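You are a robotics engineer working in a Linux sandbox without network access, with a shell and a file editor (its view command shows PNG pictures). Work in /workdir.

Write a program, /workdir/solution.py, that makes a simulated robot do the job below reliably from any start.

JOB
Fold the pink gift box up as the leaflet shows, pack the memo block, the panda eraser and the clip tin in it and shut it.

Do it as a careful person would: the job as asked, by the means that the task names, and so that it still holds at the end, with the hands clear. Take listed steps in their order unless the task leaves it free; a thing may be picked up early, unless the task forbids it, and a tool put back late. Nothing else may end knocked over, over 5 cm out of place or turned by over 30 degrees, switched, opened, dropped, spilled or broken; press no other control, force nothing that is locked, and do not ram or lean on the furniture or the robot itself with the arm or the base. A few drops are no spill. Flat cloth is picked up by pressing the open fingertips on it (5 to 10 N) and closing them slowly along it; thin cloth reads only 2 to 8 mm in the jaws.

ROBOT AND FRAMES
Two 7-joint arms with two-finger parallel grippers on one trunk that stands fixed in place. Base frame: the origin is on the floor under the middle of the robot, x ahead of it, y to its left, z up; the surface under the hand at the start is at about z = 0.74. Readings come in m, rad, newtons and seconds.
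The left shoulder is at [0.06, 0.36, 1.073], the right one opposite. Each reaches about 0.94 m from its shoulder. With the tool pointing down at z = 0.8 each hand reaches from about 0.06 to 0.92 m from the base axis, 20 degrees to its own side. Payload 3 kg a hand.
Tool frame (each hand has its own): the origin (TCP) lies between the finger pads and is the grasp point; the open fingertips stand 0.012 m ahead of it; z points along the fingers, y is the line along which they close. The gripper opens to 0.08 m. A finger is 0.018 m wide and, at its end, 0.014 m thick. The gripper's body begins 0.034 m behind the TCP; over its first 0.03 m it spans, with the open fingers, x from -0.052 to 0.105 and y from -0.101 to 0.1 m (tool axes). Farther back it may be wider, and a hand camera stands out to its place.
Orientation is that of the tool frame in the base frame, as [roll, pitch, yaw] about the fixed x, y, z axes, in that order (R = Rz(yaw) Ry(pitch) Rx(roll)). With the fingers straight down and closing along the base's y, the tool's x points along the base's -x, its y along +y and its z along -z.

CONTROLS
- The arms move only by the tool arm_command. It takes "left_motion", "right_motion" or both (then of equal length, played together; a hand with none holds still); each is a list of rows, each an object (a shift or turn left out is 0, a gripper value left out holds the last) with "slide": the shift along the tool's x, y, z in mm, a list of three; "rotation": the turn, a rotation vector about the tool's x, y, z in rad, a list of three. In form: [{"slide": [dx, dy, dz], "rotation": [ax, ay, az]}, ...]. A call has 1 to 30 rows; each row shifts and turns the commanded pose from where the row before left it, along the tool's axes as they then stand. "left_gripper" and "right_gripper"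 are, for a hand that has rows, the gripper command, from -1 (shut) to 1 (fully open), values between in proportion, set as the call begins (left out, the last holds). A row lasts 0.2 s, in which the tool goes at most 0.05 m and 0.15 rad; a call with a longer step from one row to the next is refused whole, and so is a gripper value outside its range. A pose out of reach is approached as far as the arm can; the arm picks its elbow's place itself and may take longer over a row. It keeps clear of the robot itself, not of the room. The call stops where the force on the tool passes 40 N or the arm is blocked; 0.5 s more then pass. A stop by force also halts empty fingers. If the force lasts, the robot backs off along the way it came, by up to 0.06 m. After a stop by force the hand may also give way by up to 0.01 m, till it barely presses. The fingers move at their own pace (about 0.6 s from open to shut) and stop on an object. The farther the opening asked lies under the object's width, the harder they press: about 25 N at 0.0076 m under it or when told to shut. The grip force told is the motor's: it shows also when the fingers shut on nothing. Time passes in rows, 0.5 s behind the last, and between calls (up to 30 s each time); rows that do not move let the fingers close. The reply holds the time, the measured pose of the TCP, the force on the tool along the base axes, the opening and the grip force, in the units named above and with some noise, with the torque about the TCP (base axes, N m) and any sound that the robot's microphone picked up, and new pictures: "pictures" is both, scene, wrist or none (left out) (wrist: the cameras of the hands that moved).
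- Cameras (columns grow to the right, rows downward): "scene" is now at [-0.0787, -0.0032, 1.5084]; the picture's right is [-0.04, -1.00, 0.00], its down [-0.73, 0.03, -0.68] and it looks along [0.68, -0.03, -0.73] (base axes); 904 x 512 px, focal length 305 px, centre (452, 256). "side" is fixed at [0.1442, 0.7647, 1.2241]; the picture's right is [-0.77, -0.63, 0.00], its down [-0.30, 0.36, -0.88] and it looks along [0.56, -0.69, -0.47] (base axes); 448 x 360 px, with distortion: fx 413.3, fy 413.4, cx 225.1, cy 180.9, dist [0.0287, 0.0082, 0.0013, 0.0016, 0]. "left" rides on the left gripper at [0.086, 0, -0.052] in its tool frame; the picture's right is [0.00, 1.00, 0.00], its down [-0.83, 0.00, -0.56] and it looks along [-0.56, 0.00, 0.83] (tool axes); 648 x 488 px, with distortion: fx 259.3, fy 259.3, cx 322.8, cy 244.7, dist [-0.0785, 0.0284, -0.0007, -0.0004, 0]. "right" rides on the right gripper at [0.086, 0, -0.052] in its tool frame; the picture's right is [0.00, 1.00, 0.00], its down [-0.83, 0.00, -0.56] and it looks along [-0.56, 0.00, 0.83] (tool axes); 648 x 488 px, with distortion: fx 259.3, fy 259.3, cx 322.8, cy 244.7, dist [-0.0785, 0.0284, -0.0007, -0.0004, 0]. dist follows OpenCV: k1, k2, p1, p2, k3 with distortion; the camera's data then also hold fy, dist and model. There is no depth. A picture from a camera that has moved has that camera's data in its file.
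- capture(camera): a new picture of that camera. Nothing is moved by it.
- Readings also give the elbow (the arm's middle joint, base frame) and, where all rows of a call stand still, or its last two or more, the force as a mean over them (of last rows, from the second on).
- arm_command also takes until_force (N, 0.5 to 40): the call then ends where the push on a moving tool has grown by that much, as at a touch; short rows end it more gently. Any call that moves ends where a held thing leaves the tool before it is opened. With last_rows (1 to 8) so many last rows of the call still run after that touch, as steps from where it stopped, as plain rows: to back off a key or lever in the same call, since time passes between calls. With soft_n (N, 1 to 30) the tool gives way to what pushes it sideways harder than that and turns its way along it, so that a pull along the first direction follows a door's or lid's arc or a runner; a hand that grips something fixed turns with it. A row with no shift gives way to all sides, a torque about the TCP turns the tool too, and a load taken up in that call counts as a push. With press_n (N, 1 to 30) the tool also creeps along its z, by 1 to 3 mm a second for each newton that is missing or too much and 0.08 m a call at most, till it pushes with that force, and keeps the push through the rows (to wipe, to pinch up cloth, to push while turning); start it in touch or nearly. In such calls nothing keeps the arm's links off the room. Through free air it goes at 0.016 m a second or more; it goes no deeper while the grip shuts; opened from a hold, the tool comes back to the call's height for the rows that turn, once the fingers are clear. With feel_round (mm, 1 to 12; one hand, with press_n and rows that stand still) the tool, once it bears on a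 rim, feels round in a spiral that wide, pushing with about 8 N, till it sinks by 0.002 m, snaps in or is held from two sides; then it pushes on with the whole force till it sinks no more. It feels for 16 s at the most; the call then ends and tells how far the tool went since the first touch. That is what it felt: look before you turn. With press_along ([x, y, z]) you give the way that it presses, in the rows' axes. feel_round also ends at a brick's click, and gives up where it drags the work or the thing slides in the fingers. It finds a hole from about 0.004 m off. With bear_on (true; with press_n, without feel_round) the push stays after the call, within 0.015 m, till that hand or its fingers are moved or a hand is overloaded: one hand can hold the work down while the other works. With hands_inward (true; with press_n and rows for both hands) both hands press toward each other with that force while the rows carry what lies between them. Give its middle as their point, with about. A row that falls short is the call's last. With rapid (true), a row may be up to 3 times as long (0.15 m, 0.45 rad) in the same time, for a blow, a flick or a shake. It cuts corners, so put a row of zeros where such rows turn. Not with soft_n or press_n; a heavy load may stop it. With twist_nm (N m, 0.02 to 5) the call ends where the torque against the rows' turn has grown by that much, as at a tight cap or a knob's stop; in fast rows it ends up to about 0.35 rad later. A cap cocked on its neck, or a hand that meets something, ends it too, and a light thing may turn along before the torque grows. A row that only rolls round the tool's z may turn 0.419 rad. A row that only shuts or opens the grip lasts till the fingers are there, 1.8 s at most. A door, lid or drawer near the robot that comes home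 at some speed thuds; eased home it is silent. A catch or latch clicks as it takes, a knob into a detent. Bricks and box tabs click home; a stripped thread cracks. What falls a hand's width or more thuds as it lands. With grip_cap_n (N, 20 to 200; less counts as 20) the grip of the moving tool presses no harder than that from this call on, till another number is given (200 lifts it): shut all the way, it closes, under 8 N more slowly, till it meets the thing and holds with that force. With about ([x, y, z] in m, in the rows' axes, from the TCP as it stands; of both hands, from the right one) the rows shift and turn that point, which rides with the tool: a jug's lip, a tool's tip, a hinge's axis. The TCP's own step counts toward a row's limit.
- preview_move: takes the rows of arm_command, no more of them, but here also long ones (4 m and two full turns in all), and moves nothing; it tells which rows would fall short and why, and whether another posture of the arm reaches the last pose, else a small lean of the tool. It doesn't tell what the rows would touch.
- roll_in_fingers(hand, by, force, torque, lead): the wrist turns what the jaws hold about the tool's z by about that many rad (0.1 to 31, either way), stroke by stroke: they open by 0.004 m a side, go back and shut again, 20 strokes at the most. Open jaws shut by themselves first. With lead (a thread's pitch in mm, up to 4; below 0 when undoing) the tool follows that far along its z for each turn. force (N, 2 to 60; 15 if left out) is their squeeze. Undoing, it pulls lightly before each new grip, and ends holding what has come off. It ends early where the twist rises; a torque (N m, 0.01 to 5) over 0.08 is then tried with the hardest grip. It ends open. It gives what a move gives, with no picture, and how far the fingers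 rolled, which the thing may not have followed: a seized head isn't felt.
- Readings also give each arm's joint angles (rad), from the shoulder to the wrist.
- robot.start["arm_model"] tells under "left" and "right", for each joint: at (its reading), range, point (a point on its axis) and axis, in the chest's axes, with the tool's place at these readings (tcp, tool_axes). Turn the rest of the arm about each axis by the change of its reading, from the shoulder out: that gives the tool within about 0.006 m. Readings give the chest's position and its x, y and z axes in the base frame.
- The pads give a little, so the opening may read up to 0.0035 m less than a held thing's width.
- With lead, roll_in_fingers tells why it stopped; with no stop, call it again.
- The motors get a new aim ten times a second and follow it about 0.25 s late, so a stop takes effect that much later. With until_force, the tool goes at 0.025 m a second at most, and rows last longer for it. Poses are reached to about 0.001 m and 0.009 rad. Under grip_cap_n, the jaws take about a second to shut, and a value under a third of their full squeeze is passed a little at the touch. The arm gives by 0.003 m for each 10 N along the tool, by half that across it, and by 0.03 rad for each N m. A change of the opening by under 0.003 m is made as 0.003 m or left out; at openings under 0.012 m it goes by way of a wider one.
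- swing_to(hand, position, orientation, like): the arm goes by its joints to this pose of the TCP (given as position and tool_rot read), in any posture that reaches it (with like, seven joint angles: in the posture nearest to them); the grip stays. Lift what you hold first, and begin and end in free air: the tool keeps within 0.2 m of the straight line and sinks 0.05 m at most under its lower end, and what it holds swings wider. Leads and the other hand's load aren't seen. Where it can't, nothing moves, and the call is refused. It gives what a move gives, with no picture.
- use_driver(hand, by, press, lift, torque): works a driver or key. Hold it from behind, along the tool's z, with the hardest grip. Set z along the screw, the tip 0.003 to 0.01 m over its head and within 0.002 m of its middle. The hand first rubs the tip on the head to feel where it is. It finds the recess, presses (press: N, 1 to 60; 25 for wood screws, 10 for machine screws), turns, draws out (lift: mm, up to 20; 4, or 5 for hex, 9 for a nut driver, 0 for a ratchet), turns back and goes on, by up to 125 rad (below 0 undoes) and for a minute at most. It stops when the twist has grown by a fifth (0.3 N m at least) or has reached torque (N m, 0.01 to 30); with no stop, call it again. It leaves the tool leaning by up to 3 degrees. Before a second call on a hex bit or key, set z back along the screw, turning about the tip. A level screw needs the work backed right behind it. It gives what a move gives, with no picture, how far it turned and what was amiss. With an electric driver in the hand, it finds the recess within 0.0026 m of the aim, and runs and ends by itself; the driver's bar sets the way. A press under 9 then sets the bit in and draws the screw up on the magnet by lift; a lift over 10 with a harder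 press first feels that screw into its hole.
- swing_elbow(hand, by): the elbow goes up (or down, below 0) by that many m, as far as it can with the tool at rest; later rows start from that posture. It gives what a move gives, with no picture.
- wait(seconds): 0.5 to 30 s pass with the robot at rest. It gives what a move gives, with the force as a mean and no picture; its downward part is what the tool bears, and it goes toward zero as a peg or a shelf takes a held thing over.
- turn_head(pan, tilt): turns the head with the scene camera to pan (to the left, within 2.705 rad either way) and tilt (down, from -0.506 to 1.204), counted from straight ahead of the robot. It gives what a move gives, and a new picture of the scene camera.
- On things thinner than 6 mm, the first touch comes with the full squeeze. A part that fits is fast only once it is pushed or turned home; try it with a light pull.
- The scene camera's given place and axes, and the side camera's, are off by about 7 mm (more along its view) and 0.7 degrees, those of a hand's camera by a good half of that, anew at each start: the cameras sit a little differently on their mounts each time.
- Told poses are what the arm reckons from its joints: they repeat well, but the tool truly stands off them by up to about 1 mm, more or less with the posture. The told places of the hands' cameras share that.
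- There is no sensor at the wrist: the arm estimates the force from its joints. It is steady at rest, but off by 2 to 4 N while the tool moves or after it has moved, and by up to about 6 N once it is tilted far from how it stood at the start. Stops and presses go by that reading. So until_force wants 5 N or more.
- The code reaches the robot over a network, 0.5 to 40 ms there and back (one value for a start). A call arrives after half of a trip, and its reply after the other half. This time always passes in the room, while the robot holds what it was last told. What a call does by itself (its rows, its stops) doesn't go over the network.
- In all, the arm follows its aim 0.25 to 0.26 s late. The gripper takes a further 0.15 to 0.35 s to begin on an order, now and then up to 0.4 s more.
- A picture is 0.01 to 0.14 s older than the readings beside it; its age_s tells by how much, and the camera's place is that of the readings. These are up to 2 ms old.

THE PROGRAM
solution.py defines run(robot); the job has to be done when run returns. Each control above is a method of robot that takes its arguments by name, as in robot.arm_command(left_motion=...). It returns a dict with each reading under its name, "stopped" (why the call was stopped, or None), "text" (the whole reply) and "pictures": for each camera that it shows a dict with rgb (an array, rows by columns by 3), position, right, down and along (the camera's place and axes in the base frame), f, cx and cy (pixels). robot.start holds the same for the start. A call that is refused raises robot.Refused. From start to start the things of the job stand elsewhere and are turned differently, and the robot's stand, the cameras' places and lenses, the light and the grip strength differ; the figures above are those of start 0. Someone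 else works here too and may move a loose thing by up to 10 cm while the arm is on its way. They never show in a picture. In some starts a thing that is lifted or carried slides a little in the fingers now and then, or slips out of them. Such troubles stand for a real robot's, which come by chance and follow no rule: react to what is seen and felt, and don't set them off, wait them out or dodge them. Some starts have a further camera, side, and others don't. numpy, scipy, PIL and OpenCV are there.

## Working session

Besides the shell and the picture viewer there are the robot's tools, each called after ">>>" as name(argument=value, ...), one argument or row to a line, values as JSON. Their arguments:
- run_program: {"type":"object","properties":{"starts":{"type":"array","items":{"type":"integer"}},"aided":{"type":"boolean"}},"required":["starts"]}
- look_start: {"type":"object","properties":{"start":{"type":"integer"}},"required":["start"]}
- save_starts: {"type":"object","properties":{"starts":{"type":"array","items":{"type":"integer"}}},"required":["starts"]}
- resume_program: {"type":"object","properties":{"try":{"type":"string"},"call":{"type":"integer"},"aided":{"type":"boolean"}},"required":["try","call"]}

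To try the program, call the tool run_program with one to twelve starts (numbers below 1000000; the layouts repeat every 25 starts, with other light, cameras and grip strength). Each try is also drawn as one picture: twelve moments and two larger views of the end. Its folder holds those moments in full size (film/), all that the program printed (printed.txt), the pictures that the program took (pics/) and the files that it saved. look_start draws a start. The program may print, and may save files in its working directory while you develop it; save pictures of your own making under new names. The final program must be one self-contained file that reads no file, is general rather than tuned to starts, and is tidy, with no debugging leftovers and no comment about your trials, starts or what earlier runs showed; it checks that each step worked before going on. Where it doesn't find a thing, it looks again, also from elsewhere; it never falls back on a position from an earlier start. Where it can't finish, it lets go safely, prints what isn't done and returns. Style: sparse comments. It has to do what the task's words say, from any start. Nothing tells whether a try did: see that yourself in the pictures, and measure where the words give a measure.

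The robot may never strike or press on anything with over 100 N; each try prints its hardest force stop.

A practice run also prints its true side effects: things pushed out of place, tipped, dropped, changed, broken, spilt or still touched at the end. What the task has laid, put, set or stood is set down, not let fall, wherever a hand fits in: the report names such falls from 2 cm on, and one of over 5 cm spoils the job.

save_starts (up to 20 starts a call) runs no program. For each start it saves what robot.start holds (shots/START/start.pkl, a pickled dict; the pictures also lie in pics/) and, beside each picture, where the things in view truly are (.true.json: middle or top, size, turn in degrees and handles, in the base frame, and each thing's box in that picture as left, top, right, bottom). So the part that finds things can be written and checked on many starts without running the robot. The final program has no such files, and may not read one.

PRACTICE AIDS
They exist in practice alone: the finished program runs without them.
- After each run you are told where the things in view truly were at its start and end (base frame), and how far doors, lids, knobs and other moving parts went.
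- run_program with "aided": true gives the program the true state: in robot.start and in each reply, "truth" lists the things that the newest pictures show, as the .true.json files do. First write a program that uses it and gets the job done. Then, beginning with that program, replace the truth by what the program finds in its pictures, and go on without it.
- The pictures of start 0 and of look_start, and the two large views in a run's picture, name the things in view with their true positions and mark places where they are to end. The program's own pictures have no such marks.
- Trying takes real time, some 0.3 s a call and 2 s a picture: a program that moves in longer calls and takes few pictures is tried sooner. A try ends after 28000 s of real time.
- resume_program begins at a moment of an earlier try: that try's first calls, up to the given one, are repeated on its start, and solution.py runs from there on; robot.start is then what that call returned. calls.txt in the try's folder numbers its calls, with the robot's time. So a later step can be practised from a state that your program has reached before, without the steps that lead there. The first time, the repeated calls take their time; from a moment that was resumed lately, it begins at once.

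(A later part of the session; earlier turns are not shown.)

>>> run_program(
  starts=[1006,20008,300009,4014,50016,600018],
)

```text
start 1006: the program ran to its end; ended at 1091 s after 576 calls; force stops 2, the hardest at 46 N; side effects: none; picture: runs/072_start1006/film.png
truly, at the start (base frame, m): pink gift box middle [0.614, 0.086, 0.741], turned -1.0 degrees; memo block middle [0.656, -0.287, 0.753], turned 160.0 degrees; pink gift box inside top [0.614, 0.088, 0.743], turned -1.0 degrees; panda eraser middle [0.624, -0.36, 0.752], turned 151.0 degrees; clip tin middle [0.691, -0.206, 0.753], turned 157.0 degrees; pink gift box back wall middle [0.615, 0.193, 0.741], turned to -0.0 degrees (shut 90.0, open 0.0); pink gift box left side middle [0.498, 0.088, 0.741], turned to 0.0 degrees (shut 90.0, open 0.0); pink gift box left back ear middle [0.499, 0.194, 0.741], turned to 0.0 degrees (shut 90.0, open 0.0); pink gift box front wall middle [0.613, -0.02, 0.741], turned to -0.0 degrees (shut 90.0, open 0.0); pink gift box right side middle [0.73, 0.085, 0.741], turned to 0.0 degrees (shut 90.0, open 0.0); blue present tray middle [0.659, -0.279, 0.746], turned 67.0 degrees; pink gift box left front ear middle [0.496, -0.02, 0.741], turned to -0.0 degrees (shut 90.0, open 0.0); pink gift box wall top middle [0.612, -0.048, 0.741], turned to -0.0 degrees (shut 90.0, open 0.0); pink gift box right back ear middle [0.731, 0.191, 0.741], turned to 0.0 degrees (shut 90.0, open 0.0); pink gift box lid middle [0.616, 0.294, 0.741], turned to 0.0 degrees (shut 90.0, open 0.0); pink gift box inner wall middle [0.612, -0.075, 0.741], turned to 0.0 degrees (shut 90.0, open 0.0)
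truly, at the end (base frame, m): pink gift box middle [0.564, 0.077, 0.741], turned 1.0 degrees; memo block middle [0.6, 0.094, 0.752], turned 91.0 degrees; pink gift box inside top [0.564, 0.079, 0.743], turned 1.0 degrees; panda eraser middle [0.565, 0.04, 0.751], turned -179.0 degrees; clip tin middle [0.527, 0.094, 0.752], turned 147.0 degrees; pink gift box wall top middle [0.565, -0.002, 0.791], turned to 80.2 degrees (shut 90.0, open 0.0); pink gift box front wall middle [0.565, -0.005, 0.766], turned to 89.5 degrees (shut 90.0, open 0.0); pink gift box inner wall middle [0.565, 0.002, 0.768], turned to 98.9 degrees (shut 90.0, open 0.0); pink gift box lid flap middle [0.565, 0.007, 0.764], turned to 85.3 degrees (shut 90.0, open 0.0); pink gift box left front ear middle [0.502, -0.002, 0.766], turned to 89.6 degrees (shut 90.0, open 0.0); pink gift box right front ear middle [0.627, -0.001, 0.766], turned to 89.6 degrees (shut 90.0, open 0.0); pink gift box lid middle [0.564, 0.084, 0.787], turned to 94.5 degrees (shut 90.0, open 0.0); pink gift box left lid wing middle [0.476, 0.081, 0.768], turned to 88.3 degrees (shut 90.0, open 0.0); pink gift box left side middle [0.472, 0.076, 0.766], turned to 89.6 degrees (shut 90.0, open 0.0); pink gift box left back ear middle [0.499, 0.154, 0.766], turned to 90.3 degrees (shut 90.0, open 0.0); pink gift box back wall middle [0.563, 0.159, 0.766], turned to 88.0 degrees (shut 90.0, open 0.0)
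truly, parts that move: pink gift box back wall turns from 90 (shut) to 0 (open) degrees: -0 at the start, -9.8 to 90.5 on the way, 88 at the end; pink gift box left side turns from 90 (shut) to 0 (open) degrees: 0 at the start, 0 to 146.1 on the way, 89.6 at the end; pink gift box left back ear turns from 90 (shut) to 0 (open) degrees: 0 at the start, -22.8 to 156.4 on the way, 90.3 at the end; pink gift box front wall turns from 90 (shut) to 0 (open) degrees: -0 at the start, -2.8 to 92.1 on the way, 89.5 at the end; pink gift box right side turns from 90 (shut) to 0 (open) degrees: 0 at the start, 0 to 144.5 on the way, 89.6 at the end; pink gift box left front ear turns from 90 (shut) to 0 (open) degrees: -0 at the start, -22.5 to 157.2 on the way, 89.6 at the end; pink gift box wall top turns from 90 (shut) to 0 (open) degrees: -0 at the start, -0.5 to 97.5 on the way, 80.2 at the end; pink gift box right back ear turns from 90 (shut) to 0 (open) degrees: 0 at the start, -18.5 to 156.6 on the way, 90.3 at the end
The box is folded, packed and shut.

start 20008: the program ran to its end; ended at 1017 s after 530 calls; force stops 0; side effects: none; picture: runs/072_start20008/film.png
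truly, at the start (base frame, m): pink gift box middle [0.676, 0.068, 0.741], turned 8.0 degrees; memo block middle [0.599, -0.284, 0.753], turned 32.0 degrees; pink gift box inside top [0.676, 0.069, 0.743], turned 8.0 degrees; panda eraser middle [0.56, -0.214, 0.752], turned 23.0 degrees; clip tin middle [0.642, -0.361, 0.753], turned 29.0 degrees; blue present tray middle [0.603, -0.291, 0.746], turned -61.0 degrees; pink gift box left back ear middle [0.546, 0.155, 0.741], turned to 0.0 degrees (shut 90.0, open 0.0); pink gift box left lid wing middle [0.541, 0.26, 0.741], turned to 0.0 degrees (shut 90.0, open 0.0); pink gift box left side middle [0.561, 0.051, 0.741], turned to 0.0 degrees (shut 90.0, open 0.0); pink gift box back wall middle [0.661, 0.173, 0.741], turned to -0.0 degrees (shut 90.0, open 0.0); pink gift box lid middle [0.646, 0.273, 0.741], turned to 0.0 degrees (shut 90.0, open 0.0); pink gift box left front ear middle [0.577, -0.055, 0.741], turned to -0.0 degrees (shut 90.0, open 0.0); pink gift box lid flap middle [0.632, 0.368, 0.741], turned to 0.0 degrees (shut 90.0, open 0.0); pink gift box right back ear middle [0.776, 0.189, 0.741], turned to 0.0 degrees (shut 90.0, open 0.0); pink gift box front wall middle [0.692, -0.037, 0.741], turned to -0.0 degrees (shut 90.0, open 0.0); pink gift box right lid wing middle [0.75, 0.291, 0.741], turned to 0.0 degrees (shut 90.0, open 0.0)
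truly, at the end (base frame, m): pink gift box middle [0.561, 0.069, 0.741], turned -1.0 degrees; memo block middle [0.601, 0.085, 0.752], turned -90.0 degrees; pink gift box inside top [0.561, 0.071, 0.743], turned -1.0 degrees; panda eraser middle [0.563, 0.036, 0.751], turned 1.0 degrees; clip tin middle [0.525, 0.087, 0.752], turned 27.0 degrees; pink gift box wall top middle [0.56, -0.009, 0.791], turned to 80.5 degrees (shut 90.0, open 0.0); pink gift box front wall middle [0.56, -0.013, 0.766], turned to 89.5 degrees (shut 90.0, open 0.0); pink gift box inner wall middle [0.56, -0.005, 0.768], turned to 98.5 degrees (shut 90.0, open 0.0); pink gift box lid flap middle [0.561, -0.001, 0.764], turned to 84.9 degrees (shut 90.0, open 0.0); pink gift box right front ear middle [0.623, -0.01, 0.766], turned to 89.6 degrees (shut 90.0, open 0.0); pink gift box left front ear middle [0.498, -0.009, 0.766], turned to 89.6 degrees (shut 90.0, open 0.0); pink gift box lid middle [0.561, 0.076, 0.787], turned to 94.9 degrees (shut 90.0, open 0.0); pink gift box left lid wing middle [0.474, 0.075, 0.768], turned to 88.1 degrees (shut 90.0, open 0.0); pink gift box left side middle [0.47, 0.07, 0.766], turned to 89.7 degrees (shut 90.0, open 0.0); pink gift box left back ear middle [0.498, 0.148, 0.766], turned to 89.8 degrees (shut 90.0, open 0.0); blue present tray middle [0.603, -0.291, 0.746], turned -61.0 degrees
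truly, parts that move: pink gift box left back ear turns from 90 (shut) to 0 (open) degrees: 0 at the start, -24 to 156.4 on the way, 89.8 at the end; pink gift box left lid wing turns from 90 (shut) to 0 (open) degrees: 0 at the start, 0 to 151.7 on the way, 88.1 at the end; pink gift box left side turns from 90 (shut) to 0 (open) degrees: 0 at the start, -0.1 to 146.5 on the way, 89.7 at the end; pink gift box back wall turns from 90 (shut) to 0 (open) degrees: -0 at the start, -9.1 to 90.5 on the way, 87.6 at the end; pink gift box lid turns from 90 (shut) to 0 (open) degrees: 0 at the start, -0.4 to 94.9 on the way, 94.9 at the end; pink gift box left front ear turns from 90 (shut) to 0 (open) degrees: -0 at the start, -23.6 to 157.5 on the way, 89.6 at the end; pink gift box lid flap turns from 90 (shut) to 0 (open) degrees: 0 at the start, 0 to 95.8 on the way, 84.9 at the end; pink gift box right back ear turns from 90 (shut) to 0 (open) degrees: 0 at the start, -21 to 157.4 on the way, 89.8 at the end
The box is folded, packed and shut.

start 300009: the program ran to its end; ended at 967 s after 527 calls; force stops 0; side effects: gift tin was dropped, not set down; clip tin was let fall 6 cm into its place; picture: runs/072_start300009/film.png
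truly, at the start (base frame, m): pink gift box middle [0.707, 0.237, 0.741], turned -5.0 degrees; memo block middle [0.682, -0.129, 0.753], turned -43.0 degrees; pink gift box inside top [0.707, 0.238, 0.743], turned -5.0 degrees; panda eraser middle [0.74, -0.073, 0.752], turned -52.0 degrees; clip tin middle [0.619, -0.19, 0.753], turned -46.0 degrees; pink gift box left side middle [0.591, 0.246, 0.741], turned to 0.0 degrees (shut 90.0, open 0.0); pink gift box left back ear middle [0.6, 0.352, 0.741], turned to 0.0 degrees (shut 90.0, open 0.0); blue present tray middle [0.676, -0.134, 0.746], turned -136.0 degrees; pink gift box left front ear middle [0.582, 0.139, 0.741], turned to -0.0 degrees (shut 90.0, open 0.0); pink gift box left lid wing middle [0.619, 0.455, 0.741], turned to 0.0 degrees (shut 90.0, open 0.0); pink gift box back wall middle [0.715, 0.342, 0.741], turned to -0.0 degrees (shut 90.0, open 0.0); pink gift box lid middle [0.724, 0.443, 0.741], turned to 0.0 degrees (shut 90.0, open 0.0); pink gift box front wall middle [0.698, 0.131, 0.741], turned to -0.0 degrees (shut 90.0, open 0.0); pink gift box wall top middle [0.696, 0.103, 0.741], turned to -0.0 degrees (shut 90.0, open 0.0); pink gift box inner wall middle [0.693, 0.076, 0.741], turned to -0.0 degrees (shut 90.0, open 0.0); pink gift box right side middle [0.822, 0.227, 0.741], turned to 0.0 degrees (shut 90.0, open 0.0)
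truly, at the end (base frame, m): pink gift box middle [0.611, 0.119, 0.741], turned 0.0 degrees; memo block middle [0.646, 0.136, 0.752], turned -90.0 degrees; pink gift box inside top [0.611, 0.12, 0.743], turned 0.0 degrees; panda eraser middle [0.743, -0.072, 0.752], turned -52.0 degrees; clip tin middle [0.603, -0.073, 0.749], turned -51.0 degrees; pink gift box lid flap middle [0.61, 0.35, 0.894], turned to 50.8 degrees (shut 90.0, open 0.0); pink gift box wall top middle [0.611, 0.04, 0.791], turned to 80.1 degrees (shut 90.0, open 0.0); pink gift box lid middle [0.61, 0.296, 0.822], turned to 9.1 degrees (shut 90.0, open 0.0); pink gift box right lid wing middle [0.698, 0.286, 0.838], turned to 89.1 degrees (shut 90.0, open 0.0); pink gift box left lid wing middle [0.523, 0.285, 0.838], turned to 90.2 degrees (shut 90.0, open 0.0); pink gift box left front ear middle [0.549, 0.04, 0.767], turned to 89.6 degrees (shut 90.0, open 0.0); pink gift box front wall middle [0.611, 0.037, 0.766], turned to 89.5 degrees (shut 90.0, open 0.0); pink gift box inner wall middle [0.611, 0.044, 0.768], turned to 98.9 degrees (shut 90.0, open 0.0); pink gift box right front ear middle [0.674, 0.04, 0.767], turned to 89.6 degrees (shut 90.0, open 0.0); blue present tray middle [0.679, -0.133, 0.746], turned -136.0 degrees; pink gift box left side middle [0.519, 0.118, 0.766], turned to 88.7 degrees (shut 90.0, open 0.0)
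truly, parts that move: pink gift box left side turns from 90 (shut) to 0 (open) degrees: 0 at the start, -0.1 to 145.2 on the way, 88.7 at the end; pink gift box left back ear turns from 90 (shut) to 0 (open) degrees: 0 at the start, -20.4 to 157 on the way, 91 at the end; pink gift box left front ear turns from 90 (shut) to 0 (open) degrees: -0 at the start, -20.1 to 156.9 on the way, 89.6 at the end; pink gift box left lid wing turns from 90 (shut) to 0 (open) degrees: 0 at the start, -0.4 to 154.9 on the way, 90.2 at the end; pink gift box back wall turns from 90 (shut) to 0 (open) degrees: -0 at the start, -6.2 to 34.3 on the way, 34.3 at the end; pink gift box lid turns from 90 (shut) to 0 (open) degrees: 0 at the start, -0.2 to 30 on the way, 9.1 at the end; pink gift box front wall turns from 90 (shut) to 0 (open) degrees: -0 at the start, -2.3 to 91.9 on the way, 89.5 at the end; pink gift box wall top turns from 90 (shut) to 0 (open) degrees: -0 at the start, -0.5 to 98.2 on the way, 80.1 at the end
Stopped: the clip tin isn't in the box. Not done: the packing, shutting the lid.

start 4014: the program ran to its end; ended at 1031 s after 531 calls; force stops 0; side effects: none; picture: runs/072_start4014/film.png
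truly, at the start (base frame, m): pink gift box middle [0.647, 0.138, 0.741], turned -6.0 degrees; memo block middle [0.646, -0.229, 0.753], turned -176.0 degrees; pink gift box inside top [0.648, 0.14, 0.743], turned -6.0 degrees; panda eraser middle [0.648, -0.309, 0.752], turned 175.0 degrees; clip tin middle [0.644, -0.141, 0.753], turned -179.0 degrees; blue present tray middle [0.646, -0.221, 0.746], turned 91.0 degrees; pink gift box left side middle [0.532, 0.149, 0.741], turned to 0.0 degrees (shut 90.0, open 0.0); pink gift box left front ear middle [0.522, 0.042, 0.741], turned to -0.0 degrees (shut 90.0, open 0.0); pink gift box left back ear middle [0.542, 0.254, 0.741], turned to 0.0 degrees (shut 90.0, open 0.0); pink gift box front wall middle [0.637, 0.032, 0.741], turned to -0.0 degrees (shut 90.0, open 0.0); pink gift box back wall middle [0.658, 0.244, 0.741], turned to -0.0 degrees (shut 90.0, open 0.0); pink gift box wall top middle [0.634, 0.004, 0.741], turned to -0.0 degrees (shut 90.0, open 0.0); pink gift box inner wall middle [0.632, -0.023, 0.741], turned to 0.0 degrees (shut 90.0, open 0.0); pink gift box left lid wing middle [0.562, 0.358, 0.741], turned to 0.0 degrees (shut 90.0, open 0.0); pink gift box right side middle [0.763, 0.127, 0.741], turned to 0.0 degrees (shut 90.0, open 0.0); pink gift box lid middle [0.667, 0.344, 0.741], turned to 0.0 degrees (shut 90.0, open 0.0)
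truly, at the end (base frame, m): pink gift box middle [0.607, 0.076, 0.741], turned -1.0 degrees; memo block middle [0.642, 0.093, 0.752], turned 89.0 degrees; pink gift box inside top [0.607, 0.078, 0.743], turned -1.0 degrees; panda eraser middle [0.607, 0.041, 0.751], turned 178.0 degrees; clip tin middle [0.569, 0.094, 0.752], turned 157.0 degrees; pink gift box wall top middle [0.606, -0.003, 0.791], turned to 81.7 degrees (shut 90.0, open 0.0); pink gift box front wall middle [0.606, -0.006, 0.766], turned to 89.5 degrees (shut 90.0, open 0.0); pink gift box inner wall middle [0.606, 0.001, 0.767], turned to 97.4 degrees (shut 90.0, open 0.0); pink gift box lid flap middle [0.606, 0.006, 0.764], turned to 84.9 degrees (shut 90.0, open 0.0); pink gift box left front ear middle [0.543, -0.002, 0.766], turned to 89.6 degrees (shut 90.0, open 0.0); pink gift box right front ear middle [0.668, -0.004, 0.766], turned to 89.6 degrees (shut 90.0, open 0.0); blue present tray middle [0.645, -0.221, 0.746], turned 91.0 degrees; pink gift box lid middle [0.607, 0.083, 0.787], turned to 94.9 degrees (shut 90.0, open 0.0); pink gift box left lid wing middle [0.519, 0.082, 0.768], turned to 88.4 degrees (shut 90.0, open 0.0); pink gift box left side middle [0.515, 0.077, 0.766], turned to 89.7 degrees (shut 90.0, open 0.0); pink gift box left back ear middle [0.544, 0.155, 0.766], turned to 89.8 degrees (shut 90.0, open 0.0)
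truly, parts that move: pink gift box left side turns from 90 (shut) to 0 (open) degrees: 0 at the start, -0.2 to 146.2 on the way, 89.7 at the end; pink gift box left front ear turns from 90 (shut) to 0 (open) degrees: -0 at the start, -22.9 to 157.3 on the way, 89.6 at the end; pink gift box left back ear turns from 90 (shut) to 0 (open) degrees: 0 at the start, -23.2 to 156.3 on the way, 89.8 at the end; pink gift box front wall turns from 90 (shut) to 0 (open) degrees: -0 at the start, -0.9 to 91.9 on the way, 89.5 at the end; pink gift box back wall turns from 90 (shut) to 0 (open) degrees: -0 at the start, -9.6 to 90.5 on the way, 87.6 at the end; pink gift box wall top turns from 90 (shut) to 0 (open) degrees: -0 at the start, -0.5 to 98.4 on the way, 81.7 at the end; pink gift box inner wall turns from 90 (shut) to 0 (open) degrees: 0 at the start, 0 to 108.6 on the way, 97.4 at the end; pink gift box left lid wing turns from 90 (shut) to 0 (open) degrees: 0 at the start, 0 to 152 on the way, 88.4 at the end
The box is folded, packed and shut.

start 50016: the program ran to its end; ended at 1136 s after 600 calls; force stops 2, the hardest at 40 N; side effects: none; picture: runs/072_start50016/film.png
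truly, at the start (base frame, m): pink gift box middle [0.675, 0.045, 0.741], turned 33.0 degrees; memo block middle [0.702, -0.246, 0.753], turned 97.0 degrees; pink gift box inside top [0.674, 0.046, 0.743], turned 33.0 degrees; panda eraser middle [0.622, -0.252, 0.752], turned 88.0 degrees; clip tin middle [0.79, -0.239, 0.753], turned 94.0 degrees; pink gift box left lid wing middle [0.471, 0.163, 0.741], turned to 0.0 degrees (shut 90.0, open 0.0); pink gift box left back ear middle [0.52, 0.069, 0.741], turned to 0.0 degrees (shut 90.0, open 0.0); pink gift box lid middle [0.561, 0.218, 0.741], turned to -0.0 degrees (shut 90.0, open 0.0); pink gift box back wall middle [0.616, 0.133, 0.741], turned to -0.0 degrees (shut 90.0, open 0.0); pink gift box lid flap middle [0.508, 0.299, 0.741], turned to 0.0 degrees (shut 90.0, open 0.0); pink gift box left front ear middle [0.636, -0.109, 0.741], turned to -0.0 degrees (shut 90.0, open 0.0); blue present tray middle [0.71, -0.245, 0.746], turned 4.0 degrees; pink gift box left side middle [0.577, -0.019, 0.741], turned to 0.0 degrees (shut 90.0, open 0.0); pink gift box right lid wing middle [0.648, 0.279, 0.741], turned to 0.0 degrees (shut 90.0, open 0.0); pink gift box right back ear middle [0.714, 0.197, 0.741], turned to 0.0 degrees (shut 90.0, open 0.0); pink gift box right side middle [0.772, 0.108, 0.741], turned to 0.0 degrees (shut 90.0, open 0.0)
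truly, at the end (base frame, m): pink gift box middle [0.604, 0.073, 0.741], turned 0.0 degrees; memo block middle [0.64, 0.09, 0.752], turned 90.0 degrees; pink gift box inside top [0.604, 0.075, 0.743], turned 0.0 degrees; panda eraser middle [0.601, 0.039, 0.751], turned 178.0 degrees; clip tin middle [0.567, 0.091, 0.752], turned 85.0 degrees; pink gift box wall top middle [0.604, -0.005, 0.791], turned to 80.9 degrees (shut 90.0, open 0.0); pink gift box front wall middle [0.604, -0.008, 0.766], turned to 89.5 degrees (shut 90.0, open 0.0); pink gift box inner wall middle [0.604, -0.001, 0.767], turned to 98.1 degrees (shut 90.0, open 0.0); pink gift box lid flap middle [0.604, 0.003, 0.765], turned to 85.4 degrees (shut 90.0, open 0.0); pink gift box right front ear middle [0.666, -0.005, 0.766], turned to 89.6 degrees (shut 90.0, open 0.0); pink gift box left front ear middle [0.541, -0.005, 0.766], turned to 89.6 degrees (shut 90.0, open 0.0); pink gift box lid middle [0.604, 0.08, 0.788], turned to 94.3 degrees (shut 90.0, open 0.0); pink gift box left lid wing middle [0.517, 0.079, 0.769], turned to 87.9 degrees (shut 90.0, open 0.0); pink gift box left side middle [0.513, 0.074, 0.766], turned to 89.6 degrees (shut 90.0, open 0.0); blue present tray middle [0.711, -0.245, 0.746], turned 4.0 degrees; pink gift box left back ear middle [0.541, 0.152, 0.766], turned to 89.7 degrees (shut 90.0, open 0.0)
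truly, parts that move: pink gift box left lid wing turns from 90 (shut) to 0 (open) degrees: 0 at the start, 0 to 150.3 on the way, 87.9 at the end; pink gift box left back ear turns from 90 (shut) to 0 (open) degrees: 0 at the start, -22.5 to 159.2 on the way, 89.7 at the end; pink gift box lid turns from 90 (shut) to 0 (open) degrees: -0 at the start, -2.2 to 94.3 on the way, 94.3 at the end; pink gift box back wall turns from 90 (shut) to 0 (open) degrees: -0 at the start, -4.8 to 90.5 on the way, 87.6 at the end; pink gift box lid flap turns from 90 (shut) to 0 (open) degrees: 0 at the start, 0 to 103.9 on the way, 85.4 at the end; pink gift box left front ear turns from 90 (shut) to 0 (open) degrees: -0 at the start, -22.2 to 158.5 on the way, 89.6 at the end; pink gift box left side turns from 90 (shut) to 0 (open) degrees: 0 at the start, 0 to 146 on the way, 89.6 at the end; pink gift box right lid wing turns from 90 (shut) to 0 (open) degrees: 0 at the start, 0 to 151.4 on the way, 87.9 at the end
The box is folded, packed and shut.

start 600018: the program ran to its end; ended at 1036 s after 533 calls; force stops 0; side effects: none; picture: runs/072_start600018/film.png
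truly, at the start (base frame, m): pink gift box middle [0.647, 0.168, 0.741], turned -10.0 degrees; memo block middle [0.558, -0.177, 0.753], turned 172.0 degrees; pink gift box inside top [0.647, 0.169, 0.743], turned -10.0 degrees; panda eraser middle [0.543, -0.255, 0.752], turned 163.0 degrees; clip tin middle [0.575, -0.09, 0.753], turned 169.0 degrees; pink gift box left front ear middle [0.514, 0.081, 0.741], turned to -0.0 degrees (shut 90.0, open 0.0); pink gift box left side middle [0.532, 0.187, 0.741], turned to 0.0 degrees (shut 90.0, open 0.0); pink gift box front wall middle [0.629, 0.063, 0.741], turned to -0.0 degrees (shut 90.0, open 0.0); pink gift box wall top middle [0.624, 0.035, 0.741], turned to -0.0 degrees (shut 90.0, open 0.0); pink gift box left back ear middle [0.55, 0.291, 0.741], turned to 0.0 degrees (shut 90.0, open 0.0); pink gift box inner wall middle [0.619, 0.008, 0.741], turned to 0.0 degrees (shut 90.0, open 0.0); blue present tray middle [0.56, -0.169, 0.746], turned 79.0 degrees; pink gift box back wall middle [0.665, 0.272, 0.741], turned to -0.0 degrees (shut 90.0, open 0.0); pink gift box right front ear middle [0.743, 0.042, 0.741], turned to -0.0 degrees (shut 90.0, open 0.0); pink gift box right side middle [0.761, 0.148, 0.741], turned to 0.0 degrees (shut 90.0, open 0.0); pink gift box left lid wing middle [0.578, 0.393, 0.741], turned to 0.0 degrees (shut 90.0, open 0.0)
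truly, at the end (base frame, m): pink gift box middle [0.561, 0.111, 0.741], turned 0.0 degrees; memo block middle [0.596, 0.127, 0.752], turned 90.0 degrees; pink gift box inside top [0.561, 0.112, 0.743], turned 0.0 degrees; panda eraser middle [0.56, 0.075, 0.751], turned 179.0 degrees; clip tin middle [0.523, 0.128, 0.752], turned 142.0 degrees; pink gift box wall top middle [0.56, 0.032, 0.791], turned to 79.6 degrees (shut 90.0, open 0.0); pink gift box front wall middle [0.56, 0.029, 0.766], turned to 89.5 degrees (shut 90.0, open 0.0); pink gift box inner wall middle [0.56, 0.036, 0.768], turned to 99.4 degrees (shut 90.0, open 0.0); pink gift box lid flap middle [0.56, 0.04, 0.766], turned to 85.5 degrees (shut 90.0, open 0.0); blue present tray middle [0.559, -0.169, 0.746], turned 79.0 degrees; pink gift box right front ear middle [0.623, 0.032, 0.766], turned to 89.6 degrees (shut 90.0, open 0.0); pink gift box left front ear middle [0.498, 0.033, 0.766], turned to 89.6 degrees (shut 90.0, open 0.0); pink gift box lid middle [0.561, 0.118, 0.788], turned to 94.2 degrees (shut 90.0, open 0.0); pink gift box left lid wing middle [0.473, 0.116, 0.769], turned to 88.5 degrees (shut 90.0, open 0.0); pink gift box left side middle [0.469, 0.111, 0.766], turned to 89.5 degrees (shut 90.0, open 0.0); pink gift box left back ear middle [0.497, 0.189, 0.766], turned to 89.8 degrees (shut 90.0, open 0.0)
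truly, parts that move: pink gift box left front ear turns from 90 (shut) to 0 (open) degrees: -0 at the start, -23.6 to 157.9 on the way, 89.6 at the end; pink gift box left side turns from 90 (shut) to 0 (open) degrees: 0 at the start, -0.2 to 146.5 on the way, 89.5 at the end; pink gift box front wall turns from 90 (shut) to 0 (open) degrees: -0 at the start, -0.5 to 91.8 on the way, 89.5 at the end; pink gift box wall top turns from 90 (shut) to 0 (open) degrees: -0 at the start, -0.4 to 98.2 on the way, 79.6 at the end; pink gift box left back ear turns from 90 (shut) to 0 (open) degrees: 0 at the start, -24 to 157.7 on the way, 89.8 at the end; pink gift box inner wall turns from 90 (shut) to 0 (open) degrees: 0 at the start, 0 to 110.5 on the way, 99.4 at the end; pink gift box back wall turns from 90 (shut) to 0 (open) degrees: -0 at the start, -8.5 to 90.5 on the way, 87.6 at the end; pink gift box right front ear turns from 90 (shut) to 0 (open) degrees: -0 at the start, -19.7 to 157.3 on the way, 89.6 at the end
The box is folded, packed and shut.
```

View /workdir/runs/072_start300009/film.png

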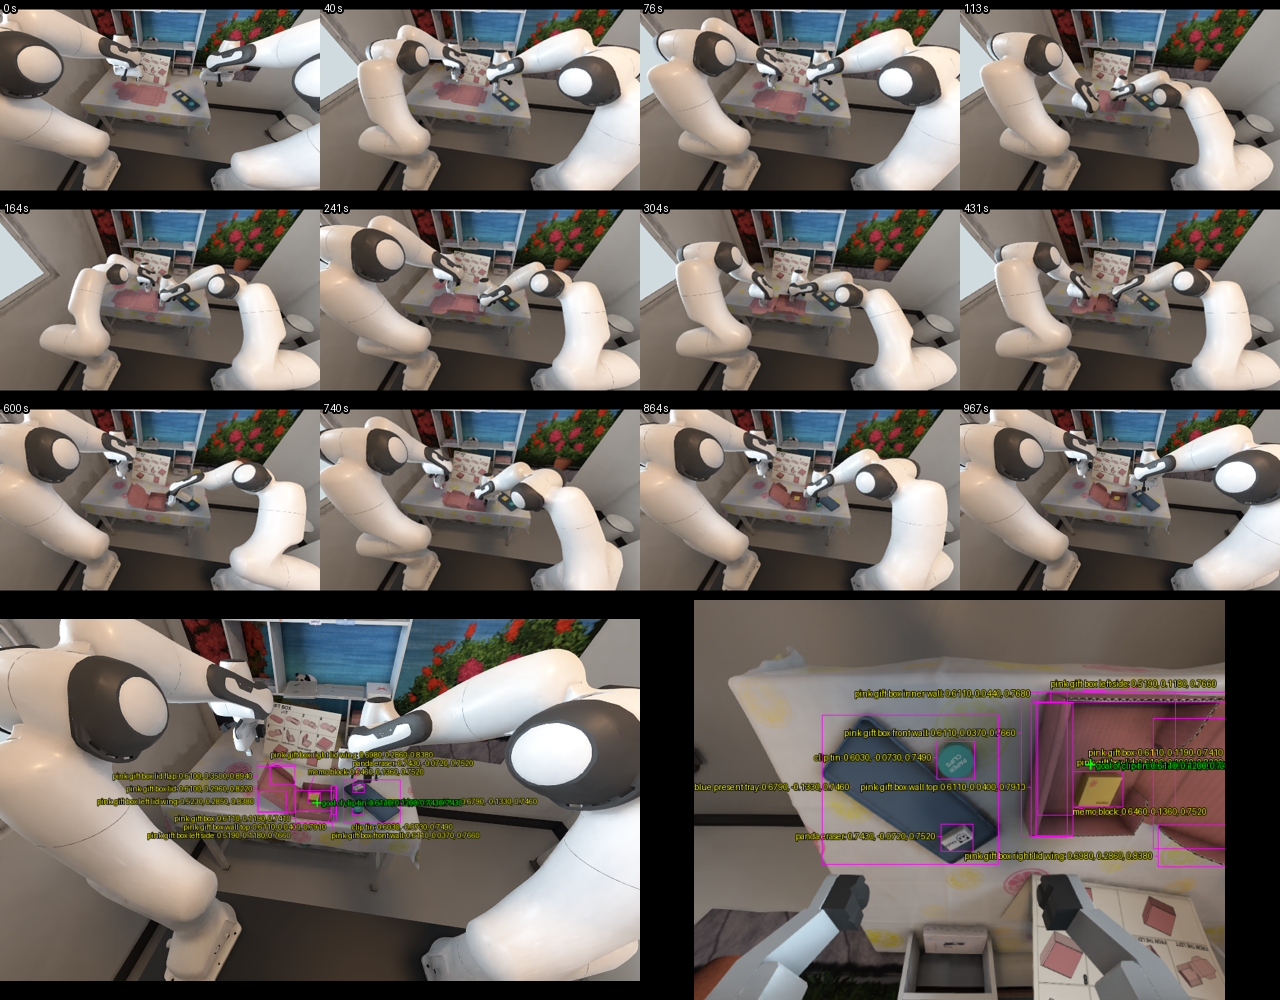

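```bash
cd /workdir; ls runs/072_start300009 runs/072_start300009/pics | tr '\n' ' '; echo; awk '$1+0>=415' runs/072_start300009/calls.txt | cut -c1-220 | head -130
```

```text
runs/072_start300009: calls.txt film film.png pics printed.txt solution.py  runs/072_start300009/pics: 000_left.json 000_left.png 000_right.json 000_right.png 000_scene.json 000_scene.png 000_side.json 000_side.png 003_right.json 003_right.png 007_left.json 007_left.png 011_left.json 011_left.png 015_left.json 015_left.png 018_right.json 018_right.png 022_right.json 022_right.png 025_right.json 025_right.png 030_left.json 030_left.png 035_left.json 035_left.png 047_left.json 047_left.png 057_left.json 057_left.png 070_left.json 070_left.png 090_left.json 090_left.png 120_left.json 120_left.png 130_left.json 130_left.png 140_left.json 140_left.png 153_left.json 153_left.png 163_left.json 163_left.png 178_left.json 178_left.png 188_right.json 188_right.png 204_right.json 204_right.png 214_right.json 214_right.png 238_right.json 238_right.png 247_right.json 247_right.png 275_right.json 275_right.png 286_right.json 286_right.png 296_left.json 296_left.png 319_left.json 319_left.png 330_left.json 330_left.png 347_left.json 347_left.png 350_left.json 350_left.png 361_left.json 361_left.png 373_left.json 373_left.png 395_left.json 395_left.png 417_left.json 417_left.png 428_right.json 428_right.png 438_left.json 438_left.png 455_left.json 455_left.png 459_right.json 459_right.png 462_right.json 462_right.png 470_left.json 470_left.png 478_right.json 478_right.png 481_right.json 481_right.png 484_right.json 484_right.png 491_left.json 491_left.png 498_right.json 498_right.png 501_right.json 501_right.png 504_right.json 504_right.png 511_right.json 511_right.png 514_right.json 514_right.png 517_right.json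 517_right.png 524_right.json 524_right.png 527_right.json 527_right.png 530_right.json 530_right.png 538_right.json 538_right.png 541_right.json 541_right.png 544_right.json 544_right.png 551_right.json 551_right.png 554_right.json 554_right.png 557_right.json 557_right.png 564_right.json 564_right.png 567_right.json 567_right.png 570_right.json 570_right.png 578_right.json 578_right.png 
415 824.8 s arm_command
416 825.9 s arm_command
417 826.9 s wait
418 826.9 s capture
419 830.8 s arm_command
420 833.1 s arm_command
421 836.0 s arm_command
422 837.7 s arm_command
423 838.8 s arm_command
424 840.7 s arm_command
425 841.7 s wait
426 841.7 s capture
427 844.8 s arm_command
428 845.8 s wait
429 845.9 s capture
430 847.9 s arm_command
431 848.9 s wait
432 848.9 s capture
433 850.4 s arm_command
434 853.1 s arm_command
435 855.5 s arm_command
436 857.0 s arm_command
437 858.1 s arm_command
438 859.1 s wait
439 859.1 s capture
440 861.9 s arm_command
441 863.6 s arm_command
442 864.3 s arm_command
443 867.2 s arm_command
444 868.2 s wait
445 868.2 s capture
446 870.9 s arm_command
447 871.9 s wait
448 871.9 s capture
449 874.0 s arm_command
450 875.1 s wait
451 875.1 s capture
452 876.6 s arm_command
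453 879.6 s arm_command
454 880.9 s arm_command
455 881.8 s arm_command
456 884.3 s arm_command
457 885.4 s wait
458 885.4 s capture
459 886.7 s arm_command
460 887.7 s wait
461 887.7 s capture
462 889.9 s arm_command
463 890.9 s wait
464 890.9 s capture
465 891.9 s arm_command
466 894.9 s arm_command
467 896.2 s arm_command
468 897.1 s arm_command
469 899.6 s arm_command
470 900.6 s wait
471 900.6 s capture
472 902.1 s arm_command
473 903.1 s wait
474 903.1 s capture
475 905.4 s arm_command
476 906.4 s wait
477 906.4 s capture
478 907.9 s arm_command
479 910.8 s arm_command
480 912.1 s arm_command
481 913.0 s arm_command
482 915.7 s arm_command
483 916.7 s wait
484 916.7 s capture
485 918.1 s arm_command
486 919.2 s wait
487 919.2 s capture
488 921.3 s arm_command
489 922.3 s wait
490 922.3 s capture
491 923.8 s arm_command
492 926.8 s arm_command
493 928.1 s arm_command
494 929.0 s arm_command
495 931.7 s arm_command
496 932.7 s wait
497 932.7 s capture
498 934.2 s arm_command
499 935.2 s wait
500 935.2 s capture
501 937.2 s arm_command
502 938.2 s wait
503 938.3 s capture
504 939.3 s arm_command
505 942.2 s arm_command
506 943.5 s arm_command
507 944.4 s arm_command
508 946.9 s arm_command
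509 947.9 s wait
510 948.0 s capture
511 949.5 s arm_command
512 950.5 s wait
513 950.5 s capture
514 952.8 s arm_command
515 953.8 s wait
516 953.8 s capture
517 955.3 s arm_command
518 958.2 s arm_command
519 959.5 s arm_command
520 960.4 s arm_command
521 963.1 s arm_command
522 964.1 s wait
523 964.1 s capture
524 965.2 s arm_command
525 965.9 s arm_command
526 966.6 s arm_command
527 967.3 s arm_command
```

```bash
cd /workdir; python - <<'E'
import cv2,numpy as np
d='runs/072_start300009/pics/'
n=['484_right','491_left','498_right','501_right','504_right','517_right']
im=[cv2.imread(d+x+'.png') for x in n]
for i,x in zip(im,n): cv2.putText(i,x,(10,30),0,1,(0,255,255),2)
cv2.imwrite('/tmp/m.png',np.vstack([np.hstack(im[:3]),np.hstack(im[3:])]))
E
grep -n "holding" dev/*.py | grep -v "^dev/t" | cut -c1-150; grep -h "w4[0-9]/\|w5[0-9]/" runs/069_start10[135]/log.txt | sed 's/  */ /g' | cut -c1-110 | head -40
```

```text
dev/job1.py:216:            if self.source and self.holding():
dev/pack.py:81:    def holding(self):
dev/pack.py:98:            if self.holding():
dev/pack.py:100:                return self.holding()
dev/pack.py:109:        if self.holding() and self.go(hand, self.over(spot, TIP + 27), step=5, until_force=6, carrying=True):
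dev/pack.py:111:        free = not self.holding() or self.where(hand)[2] < TIP + 25
dev/pack.py:118:        if self.holding():
dev/pack.py:126:            if not self.holding() and self.box.distance(self.goal) > 30:
dev/pack.py:129:            if self.holding() or self.pick(name):
199 r [ -0.3 -74.1 51.3] e[-0.3 -0.1 6.6] F [-3 -4 10] w46/2N |o15 [2 0 1] 0 wt=66 iw=22 lfe=105 rfe=103 bw=-0
425 r [ 47.1 -200.4 23.1] F [ 1 -1 1] w49/22N |o2 [1 0 1] 1 
426 r [ 46.8 -200.4 85.5] F [ 0 -1 0] w49/22N |o1 [1 0 1] 1 
430 r [35.5 15.7 85.9] F [ 1 -1 0] w49/22N |o1 [1 0 1] 1 bw=38 
431 r [36. 15.5 43. ] F [ 0 -2 2] w49/22N |o1 [1 0 1] 1 
432 r [36.3 15.6 25. ] e[ 0.3 -0.4 8.3] F [ 1 -1 2] w49/22N |o1 [2 0 1] 1 TOUCH
460 r [ 1.2 -194.5 24. ] F [1 0 4] w47/22N |o2 [2 0 1] 1 
461 r [ 1.7 -195.2 84.7] F [ 1 -1 -1] w47/22N |o1 [2 0 1] 1 
465 r [-35.9 15.4 85.5] F [ 1 -1 0] w47/22N |o1 [ 2 -1 1] 1 
466 r [-36. 15.7 42.9] F [ 0 -1 0] w47/22N |o1 [ 2 -1 1] 1 
467 r [-35.7 16.1 23. ] e[0.3 0.1 6.3] F [0 0 0] w47/22N |o1 [ 2 -1 1] 1 TOUCH
481 r [ 128.1 -189.6 23.3] F [ 1 -1 0] w49/20N |o2 [ 2 -1 1] 1 
482 r [ 127.8 -189.7 86. ] F [ 0 -2 0] w49/20N |o2 [ 2 -1 1] 1 
486 r [ -0.1 -35.1 85.4] F [-1 0 0] w49/20N |o2 [2 0 1] 1 
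487 r [ 0.1 -35. 42.3] F [ 0 -1 0] w49/20N |o2 [2 0 1] 1 
488 r [ -0.1 -34.6 22.4] e[-0.1 0.4 5.7] F [ 0 -2 0] w49/20N |o2 [2 0 1] 1 TOUCH
432 r [ 165.6 -209. 22.8] F [-1 1 0] w49/21N |o2 [-1 0 1] 0 
433 r [ 165.2 -208.8 84.6] F [0 0 1] w49/21N |o2 [-1 0 1] 0 
437 r [35.6 15.7 85.3] F [0 1 0] w49/21N |o2 [-1 0 1] 0 
438 r [35.8 16.1 42.9] F [ 0 1 -1] w49/21N |o2 [-1 0 1] 0 
439 r [35.7 16.5 21.9] e[-0.3 0.5 5.2] F [-1 0 1] w49/21N |o2 [0 0 1] 0 TOUCH
453 r [ 249.4 -231. 22.8] F [0 2 0] w47/21N |o1 [0 0 1] 0 
466 r [ 245.6 -221.8 22.8] F [0 0 1] w47/21N |o2 [0 0 1] 0 
467 r [ 246.1 -222. 85.7] F [0 0 0] w47/21N |o2 [0 0 1] 0 
471 r [-35.7 15.4 84.9] F [ 0 -1 0] w47/21N |o1 [0 0 1] 0 
472 r [-36.2 16.5 42.3] F [-1 -1 0] w47/21N |o2 [0 0 1] 0 
473 r [-35.8 16.6 21.8] e[0.2 0.6 5.1] F [0 0 1] w47/21N |o2 [0 0 1] 0 TOUCH
487 r [ 85.1 -188.7 23. ] F [ 0 -1 0] w48/21N |o3 [0 0 1] 0 
488 r [ 85. -189.3 84.9] F [-1 0 0] w48/21N |o3 [0 0 1] 0 
492 r [ -0.3 -35.5 86.1] F [-1 0 0] w48/21N |o4 [0 0 1] 0 
493 r [ -0.2 -35.5 42.3] F [-2 -1 1] w48/21N |o4 [0 0 1] 0 
494 r [ -0.4 -35.7 22.2] e[-0.4 -0.7 5.5] F [-1 1 1] w48/21N |o4 [0 1 1] 0 TOUCH
406 r [ 88.5 -398.7 22.4] F [-2 -1 1] w50/23N |o1 [ 1 -1 1] 0 
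407 r [ 88.3 -399.4 84.4] F [ 0 -1 -1] w50/24N |o1 [ 1 -1 1] 0 
411 r [37.1 15.4 85.3] F [ 0 -2 -1] w50/23N |o1 [1 0 1] 0 
412 r [36.6 15.4 42. ] F [ 0 -1 -2] w50/23N |o1 [1 0 1] 0 
413 r [36.9 15.7 21.6] e[ 0.9 -0.3 4.9] F [ 0 -1 0] w50/24N |o2 [1 0 1] 0 TOUCH
427 r [ 154.5 -457.1 22.9] F [ 0 -3 -1] w47/22N |o1 [1 0 1] 0 
428 r [ 154.6 -456.9 85. ] F [ 0 0 -2] w47/23N |o2 [1 0 1] 0 
432 r [-36.9 14.7 84.9] F [ 0 -1 -3] w47/22N |o3 [ 1 -1 1] 0 
```

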